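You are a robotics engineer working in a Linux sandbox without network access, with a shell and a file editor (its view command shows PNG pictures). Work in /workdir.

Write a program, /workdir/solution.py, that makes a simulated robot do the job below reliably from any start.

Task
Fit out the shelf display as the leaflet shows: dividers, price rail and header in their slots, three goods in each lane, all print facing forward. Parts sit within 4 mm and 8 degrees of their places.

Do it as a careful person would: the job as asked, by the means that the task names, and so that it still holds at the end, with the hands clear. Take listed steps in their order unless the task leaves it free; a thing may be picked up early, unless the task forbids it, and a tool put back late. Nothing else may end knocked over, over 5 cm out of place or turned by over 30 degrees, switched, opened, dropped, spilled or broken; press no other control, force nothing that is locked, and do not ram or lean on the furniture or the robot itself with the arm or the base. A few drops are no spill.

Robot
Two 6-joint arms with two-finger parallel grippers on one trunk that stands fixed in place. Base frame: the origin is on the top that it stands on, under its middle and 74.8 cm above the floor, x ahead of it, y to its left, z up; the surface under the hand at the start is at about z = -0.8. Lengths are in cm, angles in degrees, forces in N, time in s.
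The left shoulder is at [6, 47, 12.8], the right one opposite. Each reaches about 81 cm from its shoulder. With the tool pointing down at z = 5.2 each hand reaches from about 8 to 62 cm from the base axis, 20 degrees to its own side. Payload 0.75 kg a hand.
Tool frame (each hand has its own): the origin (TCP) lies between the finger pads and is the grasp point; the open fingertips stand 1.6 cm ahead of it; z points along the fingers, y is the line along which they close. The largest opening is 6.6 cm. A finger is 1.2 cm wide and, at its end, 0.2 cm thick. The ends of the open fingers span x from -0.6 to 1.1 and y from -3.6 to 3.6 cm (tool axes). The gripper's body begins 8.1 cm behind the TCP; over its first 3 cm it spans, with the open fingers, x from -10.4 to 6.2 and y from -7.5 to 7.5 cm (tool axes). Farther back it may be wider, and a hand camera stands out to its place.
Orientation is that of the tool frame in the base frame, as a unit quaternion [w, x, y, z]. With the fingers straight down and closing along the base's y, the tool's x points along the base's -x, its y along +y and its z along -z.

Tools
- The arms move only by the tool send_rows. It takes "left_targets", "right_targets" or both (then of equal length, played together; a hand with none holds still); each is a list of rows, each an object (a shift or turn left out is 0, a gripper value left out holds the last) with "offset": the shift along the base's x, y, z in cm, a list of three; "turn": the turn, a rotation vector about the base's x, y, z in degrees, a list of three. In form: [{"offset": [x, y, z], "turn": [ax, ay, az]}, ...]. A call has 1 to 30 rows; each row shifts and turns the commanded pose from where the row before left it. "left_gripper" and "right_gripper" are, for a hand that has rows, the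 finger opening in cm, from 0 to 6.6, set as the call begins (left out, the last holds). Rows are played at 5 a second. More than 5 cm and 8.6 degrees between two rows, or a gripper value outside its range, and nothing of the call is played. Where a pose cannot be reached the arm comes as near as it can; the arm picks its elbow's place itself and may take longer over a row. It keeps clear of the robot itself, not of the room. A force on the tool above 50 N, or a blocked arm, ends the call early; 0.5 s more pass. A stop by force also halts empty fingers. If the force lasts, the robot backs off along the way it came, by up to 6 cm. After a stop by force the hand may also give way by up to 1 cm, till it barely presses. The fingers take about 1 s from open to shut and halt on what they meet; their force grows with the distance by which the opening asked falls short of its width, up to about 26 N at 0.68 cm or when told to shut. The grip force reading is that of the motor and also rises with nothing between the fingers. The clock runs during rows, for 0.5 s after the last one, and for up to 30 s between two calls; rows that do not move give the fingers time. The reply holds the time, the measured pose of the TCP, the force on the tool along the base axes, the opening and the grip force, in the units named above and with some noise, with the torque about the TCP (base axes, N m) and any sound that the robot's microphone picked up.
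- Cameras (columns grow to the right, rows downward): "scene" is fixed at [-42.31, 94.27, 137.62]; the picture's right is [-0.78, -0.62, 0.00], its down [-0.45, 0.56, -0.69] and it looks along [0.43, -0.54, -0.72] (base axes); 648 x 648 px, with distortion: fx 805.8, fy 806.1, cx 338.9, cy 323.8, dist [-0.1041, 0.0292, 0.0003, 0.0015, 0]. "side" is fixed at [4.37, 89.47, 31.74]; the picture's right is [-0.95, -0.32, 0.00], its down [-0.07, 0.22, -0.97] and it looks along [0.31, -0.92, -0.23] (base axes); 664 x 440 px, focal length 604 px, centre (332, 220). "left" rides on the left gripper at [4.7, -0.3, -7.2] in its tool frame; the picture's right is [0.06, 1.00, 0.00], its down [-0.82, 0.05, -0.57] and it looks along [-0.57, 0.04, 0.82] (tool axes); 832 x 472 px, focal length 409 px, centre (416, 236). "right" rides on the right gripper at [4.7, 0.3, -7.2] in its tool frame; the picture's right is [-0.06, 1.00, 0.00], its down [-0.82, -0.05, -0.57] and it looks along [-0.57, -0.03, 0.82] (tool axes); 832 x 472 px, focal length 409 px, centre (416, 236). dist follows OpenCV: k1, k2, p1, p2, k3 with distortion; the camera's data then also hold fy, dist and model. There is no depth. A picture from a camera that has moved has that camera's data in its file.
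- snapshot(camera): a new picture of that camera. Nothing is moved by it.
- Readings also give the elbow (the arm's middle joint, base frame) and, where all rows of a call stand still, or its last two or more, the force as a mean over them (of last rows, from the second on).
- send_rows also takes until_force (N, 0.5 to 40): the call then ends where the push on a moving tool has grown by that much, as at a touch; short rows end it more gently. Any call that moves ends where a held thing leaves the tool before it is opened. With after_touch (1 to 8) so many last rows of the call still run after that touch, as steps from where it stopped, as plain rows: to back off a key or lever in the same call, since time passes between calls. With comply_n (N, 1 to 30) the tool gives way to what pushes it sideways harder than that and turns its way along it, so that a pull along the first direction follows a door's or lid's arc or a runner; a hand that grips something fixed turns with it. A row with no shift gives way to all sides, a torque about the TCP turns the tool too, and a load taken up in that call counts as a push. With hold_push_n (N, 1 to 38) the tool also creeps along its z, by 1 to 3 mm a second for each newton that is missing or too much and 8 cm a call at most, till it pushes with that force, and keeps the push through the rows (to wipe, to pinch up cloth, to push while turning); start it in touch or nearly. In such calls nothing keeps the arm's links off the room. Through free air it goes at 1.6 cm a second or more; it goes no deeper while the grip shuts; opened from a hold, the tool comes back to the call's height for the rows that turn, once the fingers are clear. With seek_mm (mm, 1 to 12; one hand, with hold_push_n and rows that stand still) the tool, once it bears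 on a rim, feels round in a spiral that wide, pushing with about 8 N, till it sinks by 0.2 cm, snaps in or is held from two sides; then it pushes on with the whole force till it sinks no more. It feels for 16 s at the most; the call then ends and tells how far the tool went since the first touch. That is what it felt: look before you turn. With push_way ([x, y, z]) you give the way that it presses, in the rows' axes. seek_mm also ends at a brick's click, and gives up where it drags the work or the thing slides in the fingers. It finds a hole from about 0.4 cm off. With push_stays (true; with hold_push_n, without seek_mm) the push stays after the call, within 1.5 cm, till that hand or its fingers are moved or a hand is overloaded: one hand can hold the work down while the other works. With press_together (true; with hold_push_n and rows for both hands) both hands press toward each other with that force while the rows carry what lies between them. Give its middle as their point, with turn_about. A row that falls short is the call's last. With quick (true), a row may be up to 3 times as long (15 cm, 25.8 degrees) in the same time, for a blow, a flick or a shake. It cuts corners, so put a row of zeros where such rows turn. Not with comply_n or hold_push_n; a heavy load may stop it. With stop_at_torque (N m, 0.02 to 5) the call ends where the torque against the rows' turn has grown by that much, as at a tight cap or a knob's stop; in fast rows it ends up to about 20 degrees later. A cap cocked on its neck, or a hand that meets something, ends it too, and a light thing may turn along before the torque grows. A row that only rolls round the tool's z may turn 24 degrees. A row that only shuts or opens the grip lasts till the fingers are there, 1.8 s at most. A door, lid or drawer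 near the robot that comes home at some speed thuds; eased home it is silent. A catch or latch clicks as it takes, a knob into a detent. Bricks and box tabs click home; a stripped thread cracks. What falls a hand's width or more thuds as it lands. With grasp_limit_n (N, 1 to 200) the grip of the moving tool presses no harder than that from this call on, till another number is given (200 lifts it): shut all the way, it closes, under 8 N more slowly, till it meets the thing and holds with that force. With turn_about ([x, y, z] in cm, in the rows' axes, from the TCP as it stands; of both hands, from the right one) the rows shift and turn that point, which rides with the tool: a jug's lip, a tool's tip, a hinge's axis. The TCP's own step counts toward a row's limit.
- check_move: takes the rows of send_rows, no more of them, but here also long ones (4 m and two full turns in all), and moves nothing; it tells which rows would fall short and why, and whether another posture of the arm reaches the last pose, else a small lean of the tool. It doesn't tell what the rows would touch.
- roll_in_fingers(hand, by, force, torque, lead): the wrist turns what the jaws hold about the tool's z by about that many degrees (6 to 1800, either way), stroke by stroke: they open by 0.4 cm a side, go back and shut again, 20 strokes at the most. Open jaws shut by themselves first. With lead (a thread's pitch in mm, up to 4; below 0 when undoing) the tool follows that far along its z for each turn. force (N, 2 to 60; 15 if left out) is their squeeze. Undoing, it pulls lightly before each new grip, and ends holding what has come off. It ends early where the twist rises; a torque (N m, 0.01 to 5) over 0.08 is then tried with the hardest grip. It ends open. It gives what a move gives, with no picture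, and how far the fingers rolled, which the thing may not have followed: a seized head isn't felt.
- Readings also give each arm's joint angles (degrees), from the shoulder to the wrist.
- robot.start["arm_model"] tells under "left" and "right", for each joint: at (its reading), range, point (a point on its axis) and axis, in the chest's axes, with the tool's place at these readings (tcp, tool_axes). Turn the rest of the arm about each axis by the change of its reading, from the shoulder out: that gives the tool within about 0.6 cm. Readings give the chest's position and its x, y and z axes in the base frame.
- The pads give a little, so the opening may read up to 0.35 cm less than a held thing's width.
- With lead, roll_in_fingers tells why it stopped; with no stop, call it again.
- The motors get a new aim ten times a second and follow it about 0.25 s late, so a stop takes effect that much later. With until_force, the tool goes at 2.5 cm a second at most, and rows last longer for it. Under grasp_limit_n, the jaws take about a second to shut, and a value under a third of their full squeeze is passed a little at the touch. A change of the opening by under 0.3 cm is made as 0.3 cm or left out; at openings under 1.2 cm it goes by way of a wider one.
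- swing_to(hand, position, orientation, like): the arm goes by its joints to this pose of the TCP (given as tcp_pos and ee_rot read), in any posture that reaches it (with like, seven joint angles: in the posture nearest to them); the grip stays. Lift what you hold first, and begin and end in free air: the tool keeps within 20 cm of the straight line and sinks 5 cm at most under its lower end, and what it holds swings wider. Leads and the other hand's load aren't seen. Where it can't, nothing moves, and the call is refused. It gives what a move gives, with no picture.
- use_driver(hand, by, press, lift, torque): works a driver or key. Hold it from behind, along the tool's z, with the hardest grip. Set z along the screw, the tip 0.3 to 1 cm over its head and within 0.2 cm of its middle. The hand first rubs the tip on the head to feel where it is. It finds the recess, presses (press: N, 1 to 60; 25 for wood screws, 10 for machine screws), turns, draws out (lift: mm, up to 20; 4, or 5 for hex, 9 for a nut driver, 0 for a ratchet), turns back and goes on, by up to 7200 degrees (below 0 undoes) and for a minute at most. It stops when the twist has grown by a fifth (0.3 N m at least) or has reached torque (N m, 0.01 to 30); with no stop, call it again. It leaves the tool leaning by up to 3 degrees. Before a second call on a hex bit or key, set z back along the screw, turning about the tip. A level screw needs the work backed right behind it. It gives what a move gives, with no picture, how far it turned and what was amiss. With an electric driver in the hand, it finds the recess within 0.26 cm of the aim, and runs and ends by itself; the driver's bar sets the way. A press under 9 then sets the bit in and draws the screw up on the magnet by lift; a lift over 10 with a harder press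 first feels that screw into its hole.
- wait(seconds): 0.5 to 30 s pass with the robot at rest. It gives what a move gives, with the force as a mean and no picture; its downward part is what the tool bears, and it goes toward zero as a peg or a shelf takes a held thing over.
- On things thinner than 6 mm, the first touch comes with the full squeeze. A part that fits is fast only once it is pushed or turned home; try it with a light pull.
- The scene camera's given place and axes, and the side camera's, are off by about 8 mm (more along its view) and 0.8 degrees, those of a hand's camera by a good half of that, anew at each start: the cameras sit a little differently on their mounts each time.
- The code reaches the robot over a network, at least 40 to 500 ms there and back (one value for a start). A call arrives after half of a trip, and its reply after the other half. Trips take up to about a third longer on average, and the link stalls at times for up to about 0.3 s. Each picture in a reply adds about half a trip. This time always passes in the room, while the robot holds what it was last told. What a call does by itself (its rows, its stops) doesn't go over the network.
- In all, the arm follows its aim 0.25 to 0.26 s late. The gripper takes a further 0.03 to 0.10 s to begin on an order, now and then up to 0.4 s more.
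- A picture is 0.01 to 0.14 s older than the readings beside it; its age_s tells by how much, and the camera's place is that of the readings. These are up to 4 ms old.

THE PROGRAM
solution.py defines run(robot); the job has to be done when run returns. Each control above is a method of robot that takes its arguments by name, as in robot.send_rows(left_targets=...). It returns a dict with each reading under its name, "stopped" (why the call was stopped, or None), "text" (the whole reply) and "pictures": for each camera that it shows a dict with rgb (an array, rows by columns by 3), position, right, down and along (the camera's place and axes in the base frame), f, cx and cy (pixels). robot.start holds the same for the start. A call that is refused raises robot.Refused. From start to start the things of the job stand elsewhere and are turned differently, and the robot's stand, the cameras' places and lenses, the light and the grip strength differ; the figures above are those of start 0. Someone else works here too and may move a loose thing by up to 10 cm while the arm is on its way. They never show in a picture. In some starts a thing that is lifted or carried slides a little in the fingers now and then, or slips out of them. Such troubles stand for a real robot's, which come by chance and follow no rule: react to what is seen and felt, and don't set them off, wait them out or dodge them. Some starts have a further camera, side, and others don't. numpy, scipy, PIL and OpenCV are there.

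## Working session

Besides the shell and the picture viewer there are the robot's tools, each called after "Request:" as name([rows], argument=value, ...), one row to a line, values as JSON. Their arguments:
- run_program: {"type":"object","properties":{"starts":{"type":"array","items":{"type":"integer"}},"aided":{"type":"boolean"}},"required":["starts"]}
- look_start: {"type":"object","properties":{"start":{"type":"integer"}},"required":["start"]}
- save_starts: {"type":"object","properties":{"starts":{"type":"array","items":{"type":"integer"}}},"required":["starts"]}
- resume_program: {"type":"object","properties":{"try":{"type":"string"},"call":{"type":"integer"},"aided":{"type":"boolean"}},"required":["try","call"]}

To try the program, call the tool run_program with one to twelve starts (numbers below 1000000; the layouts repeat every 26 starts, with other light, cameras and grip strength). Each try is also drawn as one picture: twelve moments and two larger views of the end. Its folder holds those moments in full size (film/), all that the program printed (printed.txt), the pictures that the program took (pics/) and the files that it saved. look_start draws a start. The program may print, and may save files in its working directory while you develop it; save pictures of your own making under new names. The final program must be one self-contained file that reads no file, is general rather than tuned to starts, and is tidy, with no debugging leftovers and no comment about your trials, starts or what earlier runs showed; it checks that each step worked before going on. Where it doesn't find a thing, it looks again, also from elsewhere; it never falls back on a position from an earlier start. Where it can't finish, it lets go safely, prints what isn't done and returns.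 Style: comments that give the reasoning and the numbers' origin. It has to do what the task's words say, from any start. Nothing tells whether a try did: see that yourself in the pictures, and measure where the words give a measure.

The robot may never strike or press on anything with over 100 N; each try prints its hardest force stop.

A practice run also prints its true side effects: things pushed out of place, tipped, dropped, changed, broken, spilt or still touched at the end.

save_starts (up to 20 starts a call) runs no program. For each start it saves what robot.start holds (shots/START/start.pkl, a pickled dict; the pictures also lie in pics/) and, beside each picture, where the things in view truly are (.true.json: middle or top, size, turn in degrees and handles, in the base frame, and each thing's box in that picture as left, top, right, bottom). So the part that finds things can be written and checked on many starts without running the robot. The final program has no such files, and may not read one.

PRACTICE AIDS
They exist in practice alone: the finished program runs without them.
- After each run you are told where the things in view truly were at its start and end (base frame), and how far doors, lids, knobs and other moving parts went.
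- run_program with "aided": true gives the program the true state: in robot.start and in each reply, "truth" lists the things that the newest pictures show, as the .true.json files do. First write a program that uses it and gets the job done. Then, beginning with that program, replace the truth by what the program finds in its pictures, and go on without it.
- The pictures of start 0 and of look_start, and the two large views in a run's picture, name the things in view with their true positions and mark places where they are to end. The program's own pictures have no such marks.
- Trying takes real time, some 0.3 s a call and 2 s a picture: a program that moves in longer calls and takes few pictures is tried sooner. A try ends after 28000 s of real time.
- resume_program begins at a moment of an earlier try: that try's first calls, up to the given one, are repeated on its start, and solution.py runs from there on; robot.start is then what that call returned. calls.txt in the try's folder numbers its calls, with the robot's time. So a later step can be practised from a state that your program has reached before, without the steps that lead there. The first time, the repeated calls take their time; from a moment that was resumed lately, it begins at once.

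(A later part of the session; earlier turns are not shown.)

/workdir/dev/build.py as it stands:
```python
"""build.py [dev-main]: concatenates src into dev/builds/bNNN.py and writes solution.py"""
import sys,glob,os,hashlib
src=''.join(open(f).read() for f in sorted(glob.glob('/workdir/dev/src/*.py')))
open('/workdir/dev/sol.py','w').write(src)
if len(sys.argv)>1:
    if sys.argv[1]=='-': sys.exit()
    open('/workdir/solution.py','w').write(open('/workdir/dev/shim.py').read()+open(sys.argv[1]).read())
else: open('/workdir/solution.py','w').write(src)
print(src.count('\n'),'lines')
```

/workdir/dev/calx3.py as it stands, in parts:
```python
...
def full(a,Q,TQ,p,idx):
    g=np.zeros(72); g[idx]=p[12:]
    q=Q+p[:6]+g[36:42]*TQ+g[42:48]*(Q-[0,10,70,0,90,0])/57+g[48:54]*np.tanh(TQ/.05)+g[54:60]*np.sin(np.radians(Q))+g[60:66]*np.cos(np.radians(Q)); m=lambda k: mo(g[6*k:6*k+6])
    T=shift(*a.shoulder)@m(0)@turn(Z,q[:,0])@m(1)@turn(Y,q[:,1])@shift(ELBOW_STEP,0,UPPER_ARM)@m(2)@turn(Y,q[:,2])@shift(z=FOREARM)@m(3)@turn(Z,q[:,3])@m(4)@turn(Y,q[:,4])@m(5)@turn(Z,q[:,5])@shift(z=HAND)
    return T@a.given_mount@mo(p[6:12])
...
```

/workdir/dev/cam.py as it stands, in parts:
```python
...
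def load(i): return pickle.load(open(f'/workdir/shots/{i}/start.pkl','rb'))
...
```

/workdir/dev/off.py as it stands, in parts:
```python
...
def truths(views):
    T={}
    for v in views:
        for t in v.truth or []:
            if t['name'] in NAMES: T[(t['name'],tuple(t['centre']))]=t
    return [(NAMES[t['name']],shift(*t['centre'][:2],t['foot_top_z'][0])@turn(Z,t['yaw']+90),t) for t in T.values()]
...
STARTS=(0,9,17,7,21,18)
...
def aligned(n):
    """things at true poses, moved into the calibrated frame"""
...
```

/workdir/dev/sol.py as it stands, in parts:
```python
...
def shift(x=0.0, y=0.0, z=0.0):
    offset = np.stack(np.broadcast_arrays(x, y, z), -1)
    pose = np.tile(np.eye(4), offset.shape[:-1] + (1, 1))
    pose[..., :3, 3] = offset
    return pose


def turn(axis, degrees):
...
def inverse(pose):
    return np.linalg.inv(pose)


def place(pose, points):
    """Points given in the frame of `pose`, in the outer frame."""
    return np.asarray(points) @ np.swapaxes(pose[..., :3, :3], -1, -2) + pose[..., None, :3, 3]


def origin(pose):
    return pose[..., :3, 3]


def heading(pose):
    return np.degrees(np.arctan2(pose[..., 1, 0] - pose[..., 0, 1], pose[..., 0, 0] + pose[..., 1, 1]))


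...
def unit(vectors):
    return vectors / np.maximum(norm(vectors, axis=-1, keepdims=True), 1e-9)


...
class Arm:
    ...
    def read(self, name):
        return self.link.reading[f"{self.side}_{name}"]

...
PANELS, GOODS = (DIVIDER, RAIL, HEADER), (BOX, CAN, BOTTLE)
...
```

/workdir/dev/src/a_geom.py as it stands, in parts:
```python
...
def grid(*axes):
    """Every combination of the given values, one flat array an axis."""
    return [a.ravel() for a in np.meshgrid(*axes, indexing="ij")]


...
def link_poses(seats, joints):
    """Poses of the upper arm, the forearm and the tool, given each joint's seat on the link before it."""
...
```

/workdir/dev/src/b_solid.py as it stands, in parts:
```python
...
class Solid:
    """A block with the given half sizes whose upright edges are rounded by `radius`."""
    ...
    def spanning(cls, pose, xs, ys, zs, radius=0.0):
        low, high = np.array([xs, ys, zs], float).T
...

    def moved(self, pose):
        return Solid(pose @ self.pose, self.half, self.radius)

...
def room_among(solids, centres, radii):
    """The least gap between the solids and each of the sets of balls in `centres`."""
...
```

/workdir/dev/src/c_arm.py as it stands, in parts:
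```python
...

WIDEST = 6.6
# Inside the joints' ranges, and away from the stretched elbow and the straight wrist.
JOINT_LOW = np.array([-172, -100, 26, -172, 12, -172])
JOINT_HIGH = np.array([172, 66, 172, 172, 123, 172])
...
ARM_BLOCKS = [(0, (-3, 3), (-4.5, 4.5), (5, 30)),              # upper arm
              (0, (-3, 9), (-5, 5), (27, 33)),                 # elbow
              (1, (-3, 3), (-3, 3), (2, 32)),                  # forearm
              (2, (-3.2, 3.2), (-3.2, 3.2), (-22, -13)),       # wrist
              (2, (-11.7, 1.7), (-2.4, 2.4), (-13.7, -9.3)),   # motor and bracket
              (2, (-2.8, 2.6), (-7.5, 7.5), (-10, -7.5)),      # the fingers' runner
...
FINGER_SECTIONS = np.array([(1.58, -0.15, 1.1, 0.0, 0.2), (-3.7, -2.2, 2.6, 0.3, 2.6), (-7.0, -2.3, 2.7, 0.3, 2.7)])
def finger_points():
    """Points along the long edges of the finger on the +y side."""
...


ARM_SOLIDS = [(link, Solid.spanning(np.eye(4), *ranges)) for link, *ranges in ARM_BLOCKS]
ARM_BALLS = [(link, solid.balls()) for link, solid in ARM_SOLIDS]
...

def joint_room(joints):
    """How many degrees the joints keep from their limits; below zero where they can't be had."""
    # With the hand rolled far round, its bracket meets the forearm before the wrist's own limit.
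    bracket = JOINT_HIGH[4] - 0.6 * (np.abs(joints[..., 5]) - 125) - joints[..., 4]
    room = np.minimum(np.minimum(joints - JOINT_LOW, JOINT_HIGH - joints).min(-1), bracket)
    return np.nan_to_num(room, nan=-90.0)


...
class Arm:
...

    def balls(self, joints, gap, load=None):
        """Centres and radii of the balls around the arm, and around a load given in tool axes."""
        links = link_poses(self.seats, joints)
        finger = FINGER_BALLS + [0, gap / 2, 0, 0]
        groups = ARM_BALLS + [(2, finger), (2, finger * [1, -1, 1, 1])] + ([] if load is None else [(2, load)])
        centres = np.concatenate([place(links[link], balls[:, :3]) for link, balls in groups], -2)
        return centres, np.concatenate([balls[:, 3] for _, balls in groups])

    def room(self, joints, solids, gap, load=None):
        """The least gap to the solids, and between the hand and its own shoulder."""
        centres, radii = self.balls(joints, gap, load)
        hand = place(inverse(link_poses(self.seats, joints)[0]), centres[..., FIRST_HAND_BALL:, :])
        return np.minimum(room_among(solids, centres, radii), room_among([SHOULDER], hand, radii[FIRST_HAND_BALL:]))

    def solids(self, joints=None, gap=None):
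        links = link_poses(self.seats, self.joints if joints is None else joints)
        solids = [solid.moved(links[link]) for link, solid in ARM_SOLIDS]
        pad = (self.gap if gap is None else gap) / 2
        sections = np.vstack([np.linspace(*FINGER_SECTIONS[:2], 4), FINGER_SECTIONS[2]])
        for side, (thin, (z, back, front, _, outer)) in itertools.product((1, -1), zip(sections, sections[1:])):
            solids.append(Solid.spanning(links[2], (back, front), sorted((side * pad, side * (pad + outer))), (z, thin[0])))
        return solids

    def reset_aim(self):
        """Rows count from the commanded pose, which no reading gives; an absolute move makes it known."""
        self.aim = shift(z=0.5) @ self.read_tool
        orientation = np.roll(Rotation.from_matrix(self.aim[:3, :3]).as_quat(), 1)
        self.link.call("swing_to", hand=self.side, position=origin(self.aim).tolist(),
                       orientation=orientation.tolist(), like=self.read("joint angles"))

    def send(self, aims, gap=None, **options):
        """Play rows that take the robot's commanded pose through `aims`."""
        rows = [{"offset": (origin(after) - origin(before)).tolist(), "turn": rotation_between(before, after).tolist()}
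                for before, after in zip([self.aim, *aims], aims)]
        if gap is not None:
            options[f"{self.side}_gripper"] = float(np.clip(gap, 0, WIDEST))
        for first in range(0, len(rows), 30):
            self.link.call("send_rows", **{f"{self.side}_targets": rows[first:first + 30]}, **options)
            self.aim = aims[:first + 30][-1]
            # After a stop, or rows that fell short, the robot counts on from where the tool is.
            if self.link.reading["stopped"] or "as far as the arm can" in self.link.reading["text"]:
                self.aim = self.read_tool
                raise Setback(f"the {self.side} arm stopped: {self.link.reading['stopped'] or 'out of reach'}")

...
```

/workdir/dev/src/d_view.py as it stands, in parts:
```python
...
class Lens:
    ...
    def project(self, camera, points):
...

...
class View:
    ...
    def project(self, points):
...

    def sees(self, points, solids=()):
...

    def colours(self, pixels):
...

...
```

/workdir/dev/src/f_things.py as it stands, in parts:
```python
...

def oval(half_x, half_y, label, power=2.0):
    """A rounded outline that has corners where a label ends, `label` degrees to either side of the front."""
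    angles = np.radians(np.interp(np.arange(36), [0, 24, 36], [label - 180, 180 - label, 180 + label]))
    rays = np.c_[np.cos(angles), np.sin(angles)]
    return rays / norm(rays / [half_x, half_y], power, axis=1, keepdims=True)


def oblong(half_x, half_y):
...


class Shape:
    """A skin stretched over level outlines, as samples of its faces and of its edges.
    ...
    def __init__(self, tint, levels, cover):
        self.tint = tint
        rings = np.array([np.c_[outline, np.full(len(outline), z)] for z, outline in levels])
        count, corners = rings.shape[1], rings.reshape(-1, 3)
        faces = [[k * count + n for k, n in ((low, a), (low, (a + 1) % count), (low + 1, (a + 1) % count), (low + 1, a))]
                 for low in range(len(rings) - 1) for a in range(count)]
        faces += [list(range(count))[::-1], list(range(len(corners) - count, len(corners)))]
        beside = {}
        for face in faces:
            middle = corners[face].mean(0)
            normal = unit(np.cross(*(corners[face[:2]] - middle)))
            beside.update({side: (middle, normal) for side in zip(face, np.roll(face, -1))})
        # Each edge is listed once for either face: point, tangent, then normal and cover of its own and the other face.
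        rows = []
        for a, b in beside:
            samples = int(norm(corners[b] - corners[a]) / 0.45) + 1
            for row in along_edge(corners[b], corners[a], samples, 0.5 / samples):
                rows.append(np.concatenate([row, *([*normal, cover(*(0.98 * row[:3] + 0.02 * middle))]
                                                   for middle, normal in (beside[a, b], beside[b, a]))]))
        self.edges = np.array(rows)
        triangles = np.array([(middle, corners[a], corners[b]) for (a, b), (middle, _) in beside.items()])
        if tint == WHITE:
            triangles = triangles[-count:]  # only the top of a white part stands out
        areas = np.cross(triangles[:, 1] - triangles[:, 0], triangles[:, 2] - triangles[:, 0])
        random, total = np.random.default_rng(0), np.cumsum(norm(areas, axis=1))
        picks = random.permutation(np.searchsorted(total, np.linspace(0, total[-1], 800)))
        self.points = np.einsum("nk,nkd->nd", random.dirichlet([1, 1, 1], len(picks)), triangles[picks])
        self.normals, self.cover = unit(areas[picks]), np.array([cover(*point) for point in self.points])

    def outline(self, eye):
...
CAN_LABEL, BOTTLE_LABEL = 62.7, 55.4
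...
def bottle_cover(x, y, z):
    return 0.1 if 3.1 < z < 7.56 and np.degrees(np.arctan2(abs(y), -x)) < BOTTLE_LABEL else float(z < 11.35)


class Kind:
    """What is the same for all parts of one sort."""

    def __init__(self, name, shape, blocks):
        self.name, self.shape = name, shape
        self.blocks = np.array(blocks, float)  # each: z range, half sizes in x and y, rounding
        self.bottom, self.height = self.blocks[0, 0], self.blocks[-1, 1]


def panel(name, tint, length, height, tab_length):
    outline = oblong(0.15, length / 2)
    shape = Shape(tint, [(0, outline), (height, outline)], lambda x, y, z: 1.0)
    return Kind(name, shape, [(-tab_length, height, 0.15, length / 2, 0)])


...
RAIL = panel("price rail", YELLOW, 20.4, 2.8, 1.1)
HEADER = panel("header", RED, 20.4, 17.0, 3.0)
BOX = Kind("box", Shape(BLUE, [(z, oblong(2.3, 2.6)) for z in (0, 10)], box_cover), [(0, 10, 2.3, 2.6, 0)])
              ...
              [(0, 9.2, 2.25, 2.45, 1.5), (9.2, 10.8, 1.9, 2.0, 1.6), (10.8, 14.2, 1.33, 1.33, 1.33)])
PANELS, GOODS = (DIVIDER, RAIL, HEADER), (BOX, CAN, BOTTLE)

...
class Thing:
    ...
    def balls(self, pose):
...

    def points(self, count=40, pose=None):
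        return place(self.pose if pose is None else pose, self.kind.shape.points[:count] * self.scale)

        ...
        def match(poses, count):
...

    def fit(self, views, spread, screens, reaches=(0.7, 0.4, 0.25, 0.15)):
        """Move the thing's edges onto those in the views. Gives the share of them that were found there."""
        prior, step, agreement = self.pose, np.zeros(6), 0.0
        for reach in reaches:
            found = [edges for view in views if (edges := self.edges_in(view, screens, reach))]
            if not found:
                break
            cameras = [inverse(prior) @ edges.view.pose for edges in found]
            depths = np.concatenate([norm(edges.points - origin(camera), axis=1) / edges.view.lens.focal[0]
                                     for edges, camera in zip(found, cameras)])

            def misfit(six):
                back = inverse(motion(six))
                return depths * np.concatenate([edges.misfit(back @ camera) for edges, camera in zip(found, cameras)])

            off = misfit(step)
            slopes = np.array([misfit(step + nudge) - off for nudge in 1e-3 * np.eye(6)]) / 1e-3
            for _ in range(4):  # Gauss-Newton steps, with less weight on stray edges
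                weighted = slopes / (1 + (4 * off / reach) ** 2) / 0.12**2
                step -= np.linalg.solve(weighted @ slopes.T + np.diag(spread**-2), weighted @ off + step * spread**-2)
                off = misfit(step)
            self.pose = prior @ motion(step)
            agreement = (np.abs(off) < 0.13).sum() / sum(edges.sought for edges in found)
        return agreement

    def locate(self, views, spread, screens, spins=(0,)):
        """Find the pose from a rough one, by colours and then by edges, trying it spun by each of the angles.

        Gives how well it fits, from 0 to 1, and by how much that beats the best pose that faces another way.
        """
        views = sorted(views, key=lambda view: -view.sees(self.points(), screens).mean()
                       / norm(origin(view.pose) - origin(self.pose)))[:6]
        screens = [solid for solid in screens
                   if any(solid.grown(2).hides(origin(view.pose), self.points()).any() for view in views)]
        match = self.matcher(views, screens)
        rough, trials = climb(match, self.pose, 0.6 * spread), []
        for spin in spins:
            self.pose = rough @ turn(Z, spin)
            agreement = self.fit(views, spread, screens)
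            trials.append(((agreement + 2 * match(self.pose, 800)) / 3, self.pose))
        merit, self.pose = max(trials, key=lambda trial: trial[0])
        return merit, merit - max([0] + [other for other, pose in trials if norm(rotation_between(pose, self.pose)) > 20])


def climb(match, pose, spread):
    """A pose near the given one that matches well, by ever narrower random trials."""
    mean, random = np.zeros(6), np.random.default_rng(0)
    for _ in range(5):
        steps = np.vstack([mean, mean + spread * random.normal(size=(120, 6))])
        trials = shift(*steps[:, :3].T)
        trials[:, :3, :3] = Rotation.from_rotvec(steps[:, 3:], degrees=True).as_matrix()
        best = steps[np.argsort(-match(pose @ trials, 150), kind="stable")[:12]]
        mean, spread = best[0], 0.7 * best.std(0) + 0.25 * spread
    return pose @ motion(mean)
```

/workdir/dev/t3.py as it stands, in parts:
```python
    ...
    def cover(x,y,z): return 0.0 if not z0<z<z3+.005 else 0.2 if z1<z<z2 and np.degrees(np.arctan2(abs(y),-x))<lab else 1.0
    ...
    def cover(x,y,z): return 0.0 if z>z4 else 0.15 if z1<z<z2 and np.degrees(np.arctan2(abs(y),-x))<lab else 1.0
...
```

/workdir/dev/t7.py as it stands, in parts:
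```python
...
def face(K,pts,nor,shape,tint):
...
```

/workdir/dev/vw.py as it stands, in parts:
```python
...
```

View /workdir/view/a.png

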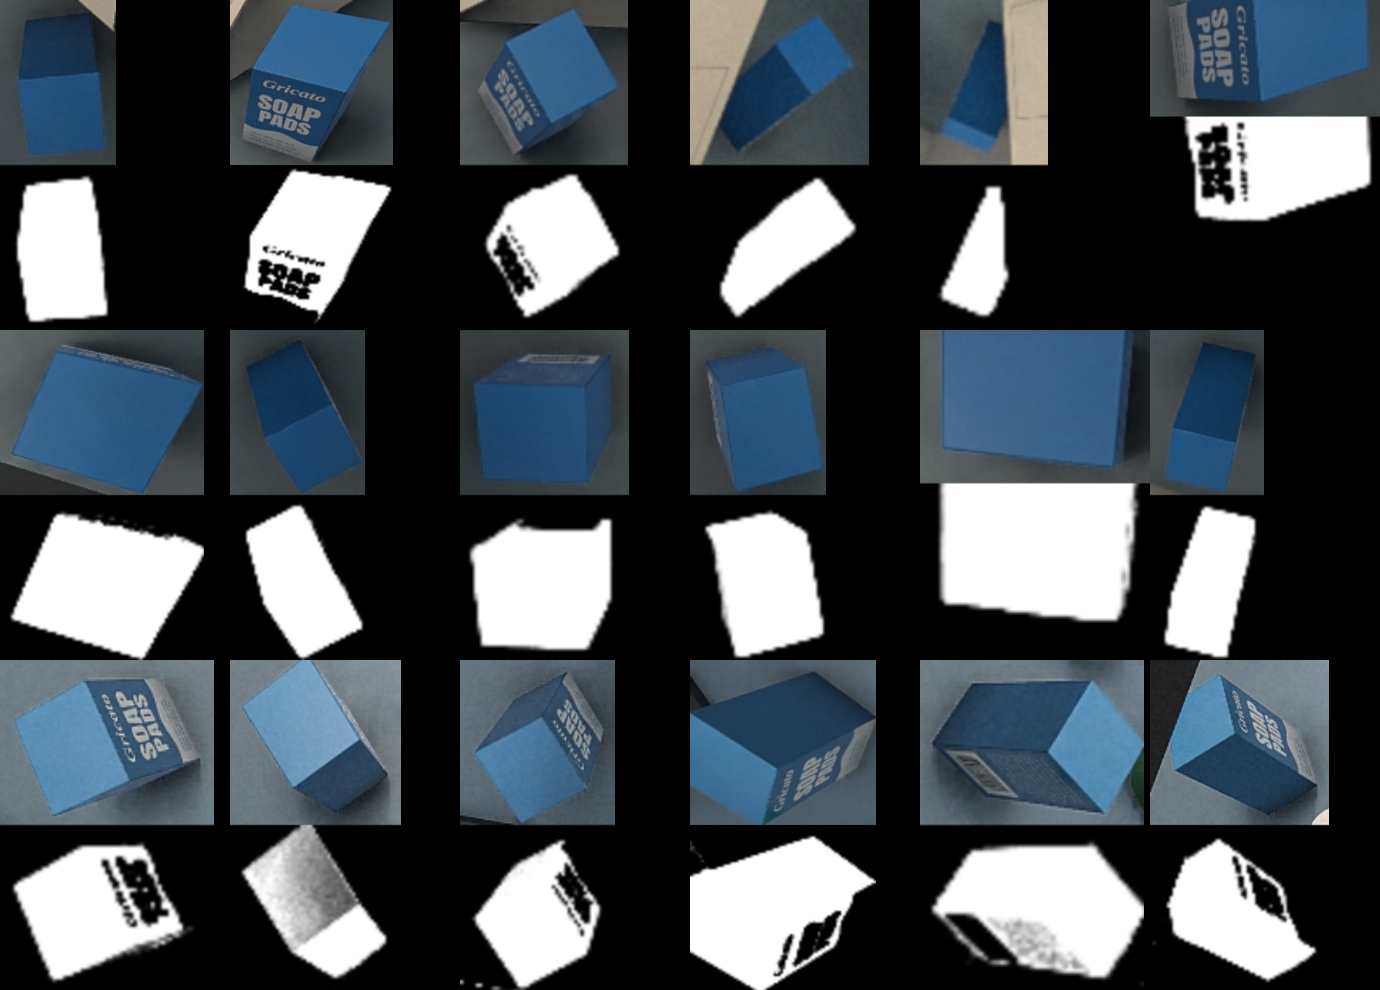

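```bash
cd /workdir/dev; python - <<'E'
p='src/f_things.py'; s=open(p).read()
s=s.replace('''        rough, trials = climb(match, self.pose, 0.6 * spread), []
        for spin in spins:
            self.pose = rough @ turn(Z, spin)
            agreement = self.fit(views, spread, screens)
            trials.append(((agreement + 2 * match(self.pose, 800)) / 3, self.pose))
''','''        trials = []
        for rough in self.pose @ turn(Z, np.array(spins)):
            self.pose = climb(match, rough, 0.6 * spread)
            agreement = self.fit(views, spread, screens, 1.8 if self.kind is HEADER else 0.7)
            trials.append(((agreement + 2 * match(self.pose, SAMPLES)) / 3, self.pose))
''')
s=s.replace('''    def fit(self, views, spread, screens, reaches=(0.7, 0.4, 0.25, 0.15)):
        """Move the thing's edges onto those in the views. Gives the share of them that were found there."""''','''    def fit(self, views, spread, screens, farthest=0.7):
        """Move the thing's edges onto those in the views, up to `farthest` cm off. Gives the share that agree."""''')
s=s.replace("        for reach in reaches:\n","        for reach in np.geomspace(farthest, 0.15, 3 + int(2 * farthest)):\n")
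s=s.replace('''        picks = random.permutation(np.searchsorted(total, np.linspace(0, total[-1], 800)))
        self.points = np.einsum("nk,nkd->nd", random.dirichlet([1, 1, 1], len(picks)), triangles[picks])
        self.normals, self.cover = unit(areas[picks]), np.array([cover(*point) for point in self.points])
''','''        picks = random.permutation(np.searchsorted(total, np.linspace(0, total[-1], SAMPLES // 2)))
        points = np.einsum("nk,nkd->nd", random.dirichlet([1, 1, 1], len(picks)), triangles[picks])
        # Each sample has a twin opposite, so that front and back are told apart by the very same spots.
        self.points, self.normals = (np.hstack([half, half * [-1, -1, 1]]).reshape(-1, 3)
                                     for half in (points, unit(areas[picks])))
        self.cover = np.array([cover(*point) for point in self.points])
''')
s=s.replace('''

def oval(''','''
SAMPLES = 1200


def oval(''',1)
s=s.replace("for _ in range(5):\n        steps = np.vstack([mean, mean + spread * random.normal(size=(120, 6))])","for _ in range(4):\n        steps = np.vstack([mean, mean + spread * random.normal(size=(60, 6))])").replace('kind="stable")[:12]','kind="stable")[:8]')
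s=s.replace('''def panel(name, tint, length, height, tab_length):
    outline = oblong(0.15, length / 2)
    shape = Shape(tint, [(0, outline), (height, outline)], lambda x, y, z: 1.0)
''','''def header_cover(x, y, z):
    return 0.4 if x < -0.149 and 11.5 < z < 15.7 and abs(y) < 9 else 1.0  # a line of white letters


def panel(name, tint, length, height, tab_length, cover=lambda x, y, z: 1.0):
    outline = oblong(0.15, length / 2)
    shape = Shape(tint, [(0, outline), (height, outline)], cover)
''').replace('''20.4, 17.0, 3.0)''','''20.4, 17.0, 3.0, header_cover)''')
open(p,'w').write(s)
E
python build.py -
cat > t10.py <<'E'
from t7 import *
ims=[]
for K,H in ((HEADER,17),(RAIL,2.8)):
    z,y=np.meshgrid(np.arange(H+1,-4,-.04),np.arange(11,-11,-.04),indexing='ij')
    ims+=face(K,np.stack([0*z-.15,y,z],-1).reshape(-1,3),np.array([-1,0,0]),z.shape,K.shape.tint)
sheet(ims,'a',2)
E
python t10.py >/dev/null
export OPENBLAS_NUM_THREADS=1; python t8.py 0 9 17 >o1 & python t8.py 7 21 18 >o2; wait; cat o1 o2 | grep -E "header|box|rail" | cut -c1-190
```

```text
0 header: [0.80 m0.76+0.76 1,1,-1 0.6] [0.54 m0.75+0.75 2,1,-1 0.5] [0.52 m0.64+0.64 2,1,-3 0.5] [0.27 m0.75+0.75 1,1,-1 0.6] [0.16 m0.41+0.41 1,0,-1 0.1]  1
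0 price rail: [0.78 m0.74+0.74 1,2,-0 0.5]  1
0 box: [0.63 m0.67+0.12 1,1,-0 -0.7] [0.58 m0.71+0.09 -0,-1,-1 0.8] [0.55 m0.73+0.11 0,-0,-0 -0.2] [0.18 m0.55+0.29 -0,-0,-1 -179.3]  3
9 header: [0.77 m0.74+0.74 1,-0,-0 0.5] [0.71 m0.45+0.45 11,-20,-0 6.8] [0.66 m0.72+0.72 2,-0,0 0.7] [0.51 m0.76+0.76 1,-0,-0 0.5] [0.37 m0.05+0.05 57,-45,-4 4.3] [0.23 m0.50+0.50 -0,6,3 0.2
9 price rail: [0.82 m0.80+0.80 2,1,-0 0.3]  1
9 box: [0.67 m0.70+0.10 -0,-0,-1 -0.1] [0.61 m0.75+0.03 -0,0,-1 -0.3] [0.58 m0.76+0.09 -0,1,-1 0.4] [0.22 m0.45+0.24 5,5,-1 -11.5]  3
17 header: [0.77 m0.75+0.75 1,0,-1 0.1] [0.64 m0.44+0.44 -14,4,-5 2.9] [0.63 m0.71+0.71 0,1,-3 1.4] [0.54 m0.40+0.40 -20,-5,-2 -8.6] [0.48 m0.63+0.63 -3,1,-1 0.2] [0.37 m-0.27+-0.27 61,-34,-
17 price rail: [0.83 m0.84+0.84 1,1,-0 -0.1]  1
17 box: [0.69 m0.73+0.07 0,-0,-0 0.0] [0.54 m0.77+0.01 -0,1,-0 179.6] [0.41 m0.66+0.11 1,0,0 0.1] [0.18 m0.60+0.11 -1,0,-0 179.1]  4
7 header: [0.74 m0.59+0.59 2,0,-0 0.0] [0.61 m0.28+0.28 -29,-9,2 -10.1] [0.60 m0.47+0.47 2,0,-17 -0.0] [0.50 m0.16+0.16 17,0,-4 8.3] [0.47 m0.27+0.27 -42,9,9 0.2] [0.18 m0.22+0.22 -48,-8,9 6
7 price rail: [0.83 m0.67+0.67 2,-9,1 0.0] [0.13 m0.65+0.65 1,-0,0 0.1]  1
7 box: [0.73 m0.67+0.04 -0,0,-0 0.6] [0.63 m0.62+0.07 1,-0,-1 0.1] [0.48 m0.63+0.08 -0,-1,-0 0.3] [0.16 m0.08+0.06 -5,16,1 -64.0]  4
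21 header: [0.76 m0.68+0.68 -0,-1,2 0.6] [0.60 m0.44+0.44 -12,27,-16 0.4] [0.60 m0.59+0.59 3,1,-2 -1.1] [0.57 m0.05+0.05 -67,-66,-9 -0.2] [0.44 m-0.16+-0.16 34,-46,-2 0.8]  0
21 price rail: [0.80 m0.75+0.75 3,-2,2 0.4] [0.16 m-0.22+-0.22 102,-43,1 0.5]  1
21 box: [0.71 m0.66+0.33 0,1,-0 1.1] [0.51 m0.74+0.07 1,-1,0 -0.7] [0.46 m0.76+0.02 -0,1,-0 0.3]  3
18 header: [0.78 m0.72+0.72 0,1,0 0.1] [0.62 m0.68+0.68 -0,1,0 0.0] [0.51 m0.68+0.68 -0,2,1 0.2] [0.50 m0.69+0.69 -1,1,0 0.2] [0.28 m-0.27+-0.27 40,34,2 -6.8]  0
18 price rail: [0.84 m0.83+0.83 1,1,-0 0.2]  1
18 box: [0.62 m0.70+0.11 -0,-0,-0 -0.2] [0.61 m0.67+0.04 0,-1,-0 -0.3] [0.52 m0.51+0.03 0,0,-1 0.2] [0.13 m0.37+0.27 -0,2,-1 -179.6]  4Traceback (most recent call last):
  File "/workdir/dev/t10.py", line 1, in <module>
    from t7 import *
  File "/workdir/dev/t7.py", line 17, in <module>
    ims+=face(BOX,np.stack([0*z+2.3*sx,-y*sx,z],-1).reshape(-1,3),np.array([sx,0,0]),z.shape,BLUE)
         ~~~~^^^^^^^^^^^^^^^^^^^^^^^^^^^^^^^^^^^^^^^^^^^^^^^^^^^^^^^^^^^^^^^^^^^^^^^^^^^^^^^^^^^^^
  File "/workdir/dev/t7.py", line 11, in face
    u=Thing(K,t.pose,s); u.fit([v],np.array([.2,.2,.2,.01,.01,.01]),scr,(.3,.2))
                         ~~~~~^^^^^^^^^^^^^^^^^^^^^^^^^^^^^^^^^^^^^^^^^^^^^^^^^^
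  File "/workdir/dev/sol.py", line 987, in fit
    for reach in np.geomspace(farthest, 0.15, 3 + int(2 * farthest)):
                                                  ~~~^^^^^^^^^^^^^^
TypeError: int() argument must be a string, a bytes-like object or a real number, not 'tuple'
```

View /workdir/view/a.png

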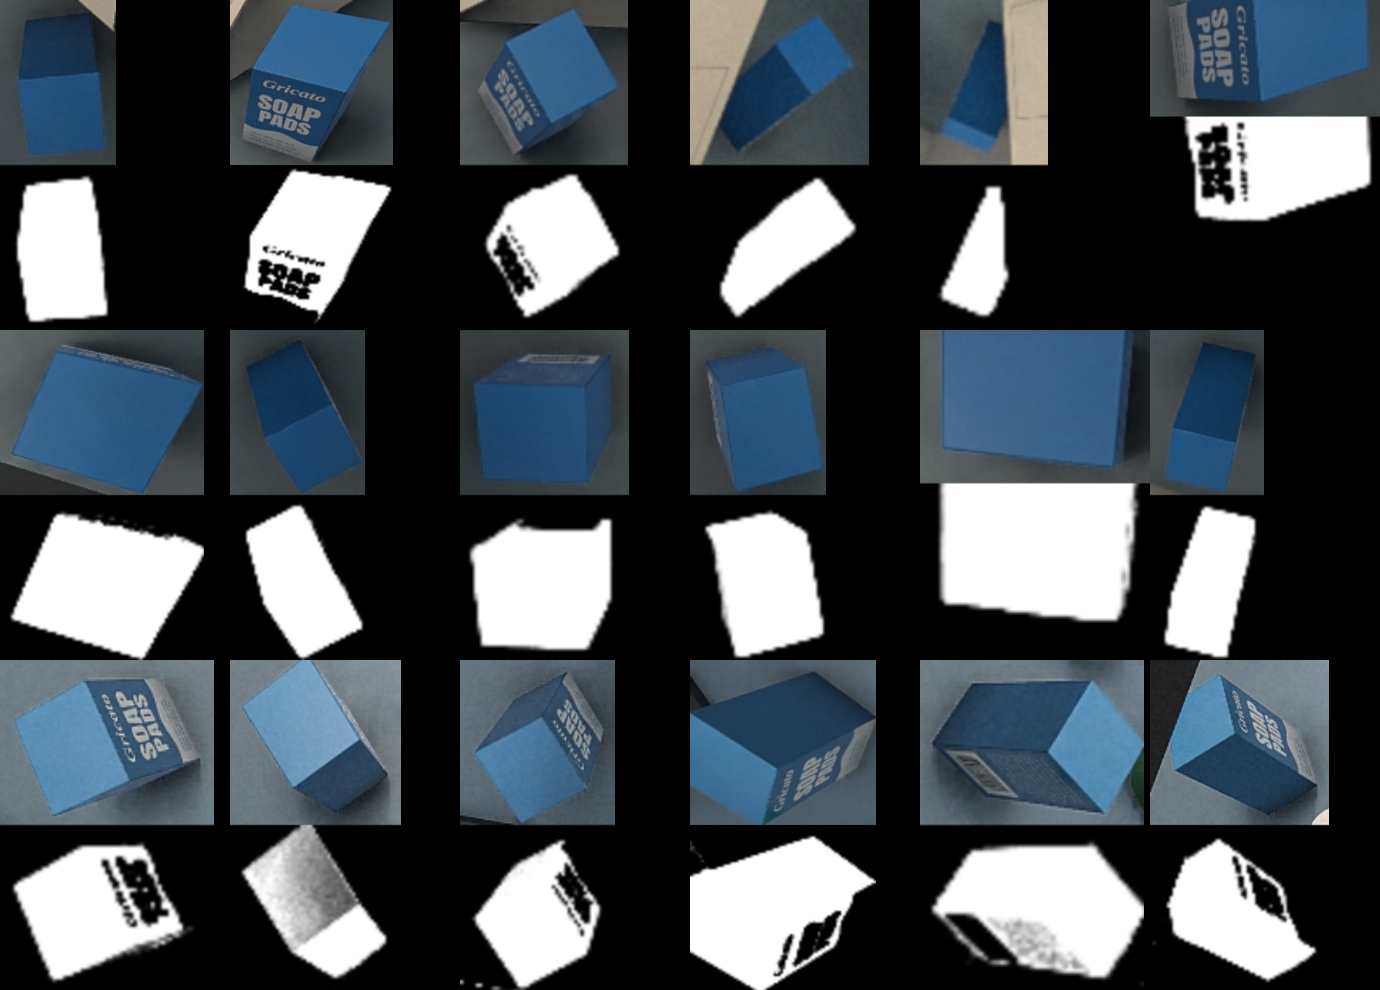

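```bash
cd /workdir/dev; sed -i 's/scr,(.3,.2))/scr,.3)/' t7.py; python t10.py >/dev/null
cat > t11.py <<'E'
from off import *
def warm(v,P):
    c=v.colours(v.project(P)); return (c[...,0]-c[...,2])/(c.sum(-1)+1)
for n in STARTS:
    D,s,views,things,G=aligned(n)
    k,P,t=[x for x in truths(views) if x[0]=='leaflet'][0]; P=G@P; w,d,h=t['size']; F=P@shift(-d/2)
    def step(pts,inw):
        tot=0;N=1e-9
        for v in views:
            se=v.sees(pts); tot=tot+(se*np.clip(warm(v,pts+inw)-warm(v,pts-inw),0,.08)).sum(-1); N=N+se.sum(-1)
        return tot/N
    a=np.arange(15,40,1.); L=F@turn(Y,a); o=[]
    for sd in (-1,1):
        sc=step(place(L,np.c_[np.zeros(20),np.full(20,sd*w/2),np.linspace(1,26,20)]),-sd*.2*F[:3,1]); o+=[a[sc.argmax()],sc.max()]
    x=np.arange(-2,2,.1); sc=step(place(F@shift(x),np.c_[np.zeros(20),np.linspace(-15,15,20),np.zeros(20)]),F[:3,:3]@[.15,0,.1]); print(n,np.array(o),x[sc.argmax()].round(1),sc.max().round(3),origin(inverse(D)@F))
    print([np.round(np.r_[origin(inverse(D)@u.pose),heading(inverse(D)@u.pose)],1).tolist() for u in things if u.kind in PANELS])
E
python t11.py
```

```text
0 [29.    0.03 29.    0.03] 0.2 0.065 [15.63  0.09 -1.57]
[[-5.5, 35.0, 0.0, 89.5], [-5.5, 30.9, 0.0, 89.5], [-5.5, 26.9, 0.0, 89.5], [-5.6, 22.8, 0.0, 89.5], [7.0, 28.9, 0.0, -0.5], [11.9, 28.9, 2.1, -0.5]]
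9 [29.    0.04 27.    0.03] 0.2 0.07 [16.98 -5.   -1.64]
[[-5.5, 35.0, 0.1, 89.8], [-5.5, 30.9, 0.1, 89.8], [-5.5, 26.9, 0.1, 89.8], [-5.5, 22.8, 0.1, 89.8], [7.0, 28.9, 0.0, -0.2], [11.9, 29.0, 2.0, -0.2]]
17 [27.    0.04 28.    0.02] 0.1 0.063 [16.13  1.46 -1.57]
[[-5.5, 34.7, -0.0, 90.0], [-5.5, 30.9, -0.0, 90.0], [-5.5, 27.0, -0.0, 90.0], [-5.5, 23.2, -0.0, 90.0], [7.2, 28.9, -0.0, -0.0], [11.9, 29.0, 1.9, -0.0]]
7 [28.    0.03 26.    0.04] 0.2 0.052 [15.08 -4.07 -1.63]
[[-5.5, 34.8, -0.0, 90.0], [-5.6, 30.9, -0.0, 90.0], [-5.5, 26.9, -0.0, 90.0], [-5.6, 23.0, -0.0, 90.0], [7.1, 28.9, -0.1, 0.0], [11.8, 29.0, 1.9, 0.0]]
21 [29.    0.04 28.    0.02] 0.2 0.06 [15.87  5.34 -1.73]
[[-5.6, 35.2, -0.1, 89.7], [-5.6, 31.0, -0.1, 89.7], [-5.5, 26.9, -0.1, 89.7], [-5.6, 22.7, -0.1, 89.7], [6.9, 29.0, -0.1, -0.3], [11.9, 29.0, 1.9, -0.3]]
18 [28.    0.04 24.    0.03] 0.1 0.059 [12.17 -7.4  -1.49]
[[-5.4, 34.7, -0.0, 89.8], [-5.5, 30.8, -0.0, 89.8], [-5.5, 27.1, -0.1, 89.8], [-5.4, 23.2, -0.1, 89.8], [7.2, 29.0, -0.0, -0.2], [11.9, 28.9, 1.9, -0.2]]
```

View /workdir/view/a.png

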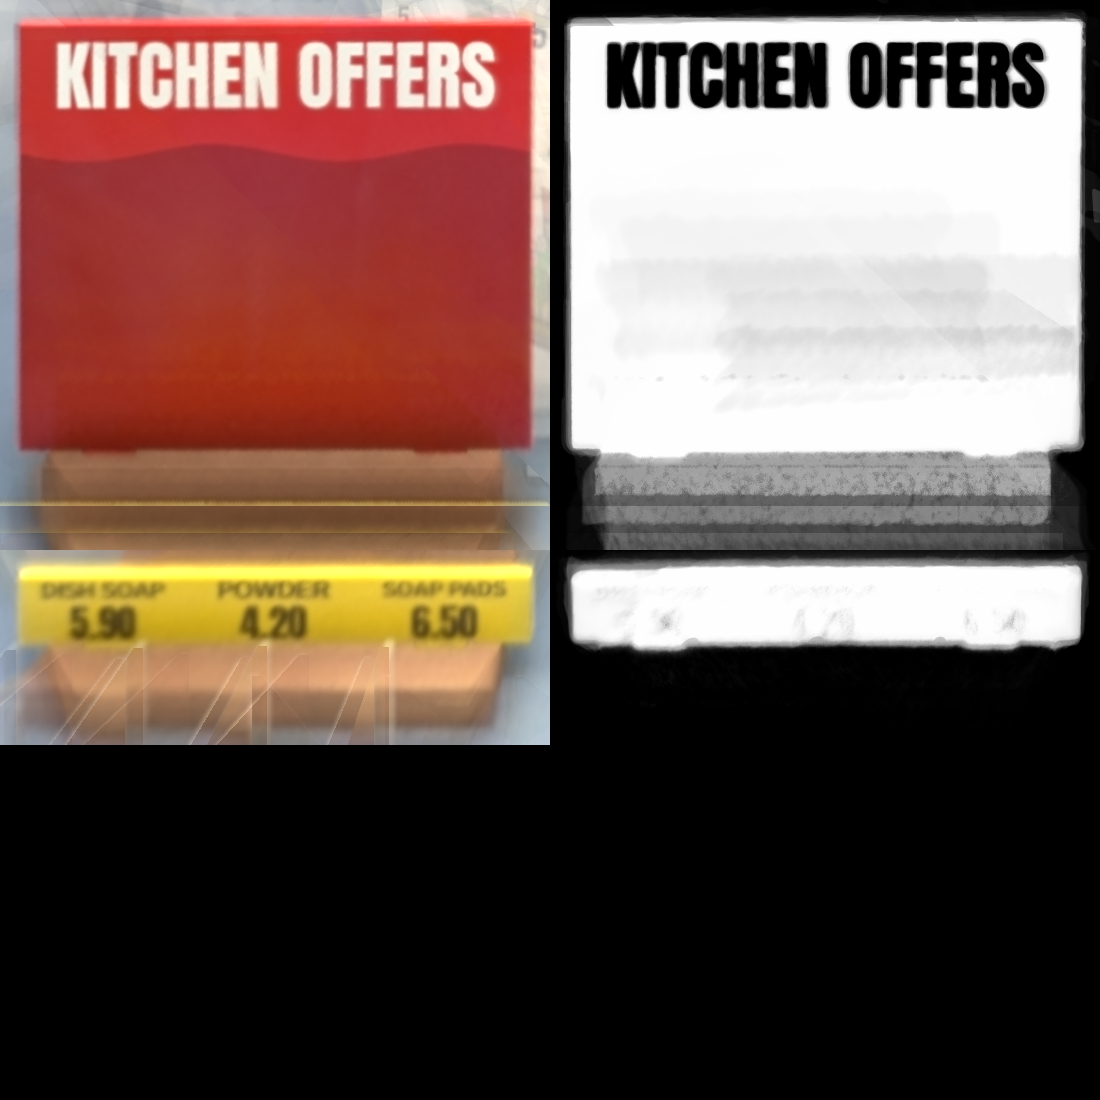

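```bash
cd /workdir/dev; python - <<'E'
p='src/f_things.py'; s=open(p).read()
s=s.replace("0.4 if x < -0.149 and 11.5 < z < 15.7 and abs(y) < 9","0.35 if x < -0.149 and 13.7 < z < 16.3 and abs(y) < 8.8")
a=s.index("class Kind:"); b=s.index("PANELS, GOODS")
s=s[:a]+'''def header_cover(x, y, z):
    return 0.35 if x < -0.149 and 13.7 < z < 16.3 and abs(y) < 8.8 else 1.0  # a line of white letters


def grasps(along, heights, spins, width, cost):
    """Grasps as rows of the pads' y and z, the hand's spin and tilt, the width between the pads and a cost.

    The pads always close level, and the hand may tilt about that line to reach farther. Tilted
    forward, its camera is on top and sees the part, so that way is the cheaper.
    """
    y, z, spin, tilt = grid(along, heights, spins, np.arange(-90, 91, 10))
    return np.c_[y, z, spin, tilt, np.full(len(y), width), cost + (tilt / np.where(tilt < 0, 45, 25))**2 + (y / 6)**2]


class Kind:
    """What is the same for all parts of one sort."""

    def __init__(self, name, count, shape, blocks, grasp_rows):
        self.name, self.count, self.shape = name, count, shape
        self.blocks = np.array(blocks, float)  # each: z range, half sizes in x and y, rounding
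        self.bottom, self.height = self.blocks[0, 0], self.blocks[-1, 1]
        self.grasps = np.vstack(grasp_rows)


def panel(name, count, tint, length, height, tab_length, grasp_rows, cover=lambda x, y, z: 1.0):
    shape = Shape(tint, [(z, oblong(0.15, length / 2)) for z in (0, height)], cover)
    return Kind(name, count, shape, [(-tab_length, height, 0.15, length / 2, 0)], grasp_rows)


FACES, SIDES, AROUND = (90, -90), (0, 180), np.arange(0, 360, 15)
DIVIDER = panel("divider", 4, WHITE, 15.4, 5.0, 1.1, [grasps(np.linspace(-6, 6, 7), [3.4], FACES, 0.3, 0)])
RAIL = panel("price rail", 1, YELLOW, 20.4, 2.8, 1.1, [grasps(np.linspace(-8.8, 8.8, 9), [1.7], FACES, 0.3, 0)])
HEADER = panel("header", 1, RED, 20.4, 17.0, 3.0, [grasps(np.linspace(-8, 8, 9), [15.2], FACES, 0.3, 0)], header_cover)
BOX = Kind("box", 3, Shape(BLUE, [(z, oblong(2.3, 2.6)) for z in (0, 10)], box_cover), [(0, 10, 2.3, 2.6, 0)],
           [grasps([0], [7.3], SIDES, 5.2, 0), grasps([0], [7.3], FACES, 4.6, 0),
            grasps([0], [5, 8.5], SIDES, 5.2, 0.7), grasps([0], [5, 8.5], FACES, 4.6, 0.7)])
CAN = Kind("can", 3, Shape(ORANGE, [(z, oval(2.34, 2.34, CAN_LABEL)) for z in (0.25, 4.3, 10.1)]
                           + [(z, oval(2.4, 2.4, CAN_LABEL)) for z in (11.7, 11.97)], can_cover),
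           [(0, 12, 2.4, 2.4, 2.4)], [grasps([0], [9.7], AROUND, 4.8, 0), grasps([0], [6, 10.6], AROUND, 4.8, 0.7)])
BOTTLE = Kind("bottle", 3, Shape(GREEN, [(z, oval(2.23, 2.43, BOTTLE_LABEL, 3)) for z in (0.2, 3.2, 7.65, 8.7)]
                                 + [(z, oval(1.33, 1.33, BOTTLE_LABEL)) for z in (11.45, 13.35)], bottle_cover),
              [(0, 9.2, 2.25, 2.45, 1.5), (9.2, 10.8, 1.9, 2.0, 1.6), (10.8, 14.2, 1.33, 1.33, 1.33)],
              [grasps([0], [7.4], SIDES, 4.9, 0), grasps([0], [7.4], FACES, 4.5, 0), grasps([0], [12.5], AROUND, 2.65, 3)])
'''+s[b:]
s=s.replace("0.1 if 3.1 < z < 7.56","0.1 if 3.2 < z < 7.65").replace("float(z < 11.35)","float(z < 11.45)")
s=s.replace('''    def points(self, count=40''','''    def grasps(self):
        """The tool's poses in the thing's frame, the widths between the pads and the costs."""
        y, z, spin, tilt, width, cost = self.kind.grasps.T
        poses = shift(0, y * self.scale, z * self.scale) @ turn(Z, spin) @ turn(Y, 180 - tilt) @ shift(*-PAD)
        return poses, width * self.scale, cost

    def points(self, count=40''')
open(p,'w').write(s)

p='src/c_arm.py'; s=open(p).read()
s=s.replace('''WIDEST = 6.6
''','''WIDEST = 6.6
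PAD = np.array([0.35, 0, 0.7])  # the middle of the pads in tool axes, between the TCP and the fingertips
''')
a=s.index("ARM_SOLIDS = "); b=s.index("def joint_room")
s=s[:a]+'''LINK_SOLIDS = [[Solid.spanning(np.eye(4), *ranges) for on, *ranges in ARM_BLOCKS if on == link] for link in range(3)]
LINK_BALLS = [np.vstack([solid.balls() for solid in solids]) for solids in LINK_SOLIDS]
SHOULDER = Solid.spanning(np.eye(4), (-3.5, 3.5), (-5.5, 5.5), (-4, 30), 2.0)
FINGER_POINTS = finger_points()


def hand_balls(tool, gap, load=None):
    """Centres and radii of the balls around the hand, and around a load whose balls are given in tool axes."""
    body = LINK_BALLS[2] if load is None else np.vstack([LINK_BALLS[2], load])
    finger = FINGER_POINTS + np.multiply.outer(gap, [[0, 0.5, 0]])
    centres = np.concatenate([place(tool, part) for part in (body[:, :3], finger, finger * [1, -1, 1])], -2)
    return centres, np.pad(body[:, 3], (0, 2 * len(FINGER_POINTS)))


def hand_solids(tool, gap):
    solids = [solid.moved(tool) for solid in LINK_SOLIDS[2]]
    sections = np.vstack([np.linspace(*FINGER_SECTIONS[:2], 4), FINGER_SECTIONS[2]])
    for side, (thin, (z, back, front, _, outer)) in itertools.product((1, -1), zip(sections, sections[1:])):
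        solids.append(Solid.spanning(tool, (back, front), sorted((side * gap / 2, side * (gap / 2 + outer))), (z, thin[0])))
    return solids


'''+s[b:]
a=s.index("    def balls(self, joints"); b=s.index("    def reset_aim")
s=s[:a]+'''    def room(self, joints, solids, gap, load=None):
        """The least gap to the solids, and between the hand and its own shoulder."""
        *links, tool = link_poses(self.seats, joints)
        hand, hand_radii = hand_balls(tool, gap, load)
        centres = np.concatenate([hand, *(place(link, balls[:, :3]) for link, balls in zip(links, LINK_BALLS))], -2)
        radii = np.concatenate([hand_radii, *(balls[:, 3] for balls in LINK_BALLS[:2])])
        return np.minimum(room_among(solids, centres, radii), room_among([SHOULDER], place(inverse(links[0]), hand), hand_radii))

    def solids(self, joints=None, gap=None):
        *links, tool = link_poses(self.seats, self.joints if joints is None else joints)
        return ([solid.moved(link) for link, solids in zip(links, LINK_SOLIDS) for solid in solids]
                + hand_solids(tool, self.gap if gap is None else gap))

'''+s[b:]
s=s.replace('''            self.aim = aims[:first + 30][-1]
''','''            self.aim = aims[:first + 30][-1]
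            if self.load is not None:
                self.load.pose = self.tool @ self.hold
''')
open(p,'w').write(s)
E
python - <<'E'
import sys; sys.path.insert(0,'/workdir/dev')
import numpy as np
exec(open('/workdir/dev/src/a_geom.py').read())
for tilt in (-40,40):
    T=turn(Y,180-tilt); print(tilt,place(T,[[4.7,0,-7.2],[0,0,-7.2]]).round(1))
E
```

```text
-40 [[1.  0.  8.5]
 [4.6 0.  5.5]]
40 [[-8.2  0.   2.5]
 [-4.6  0.   5.5]]
```

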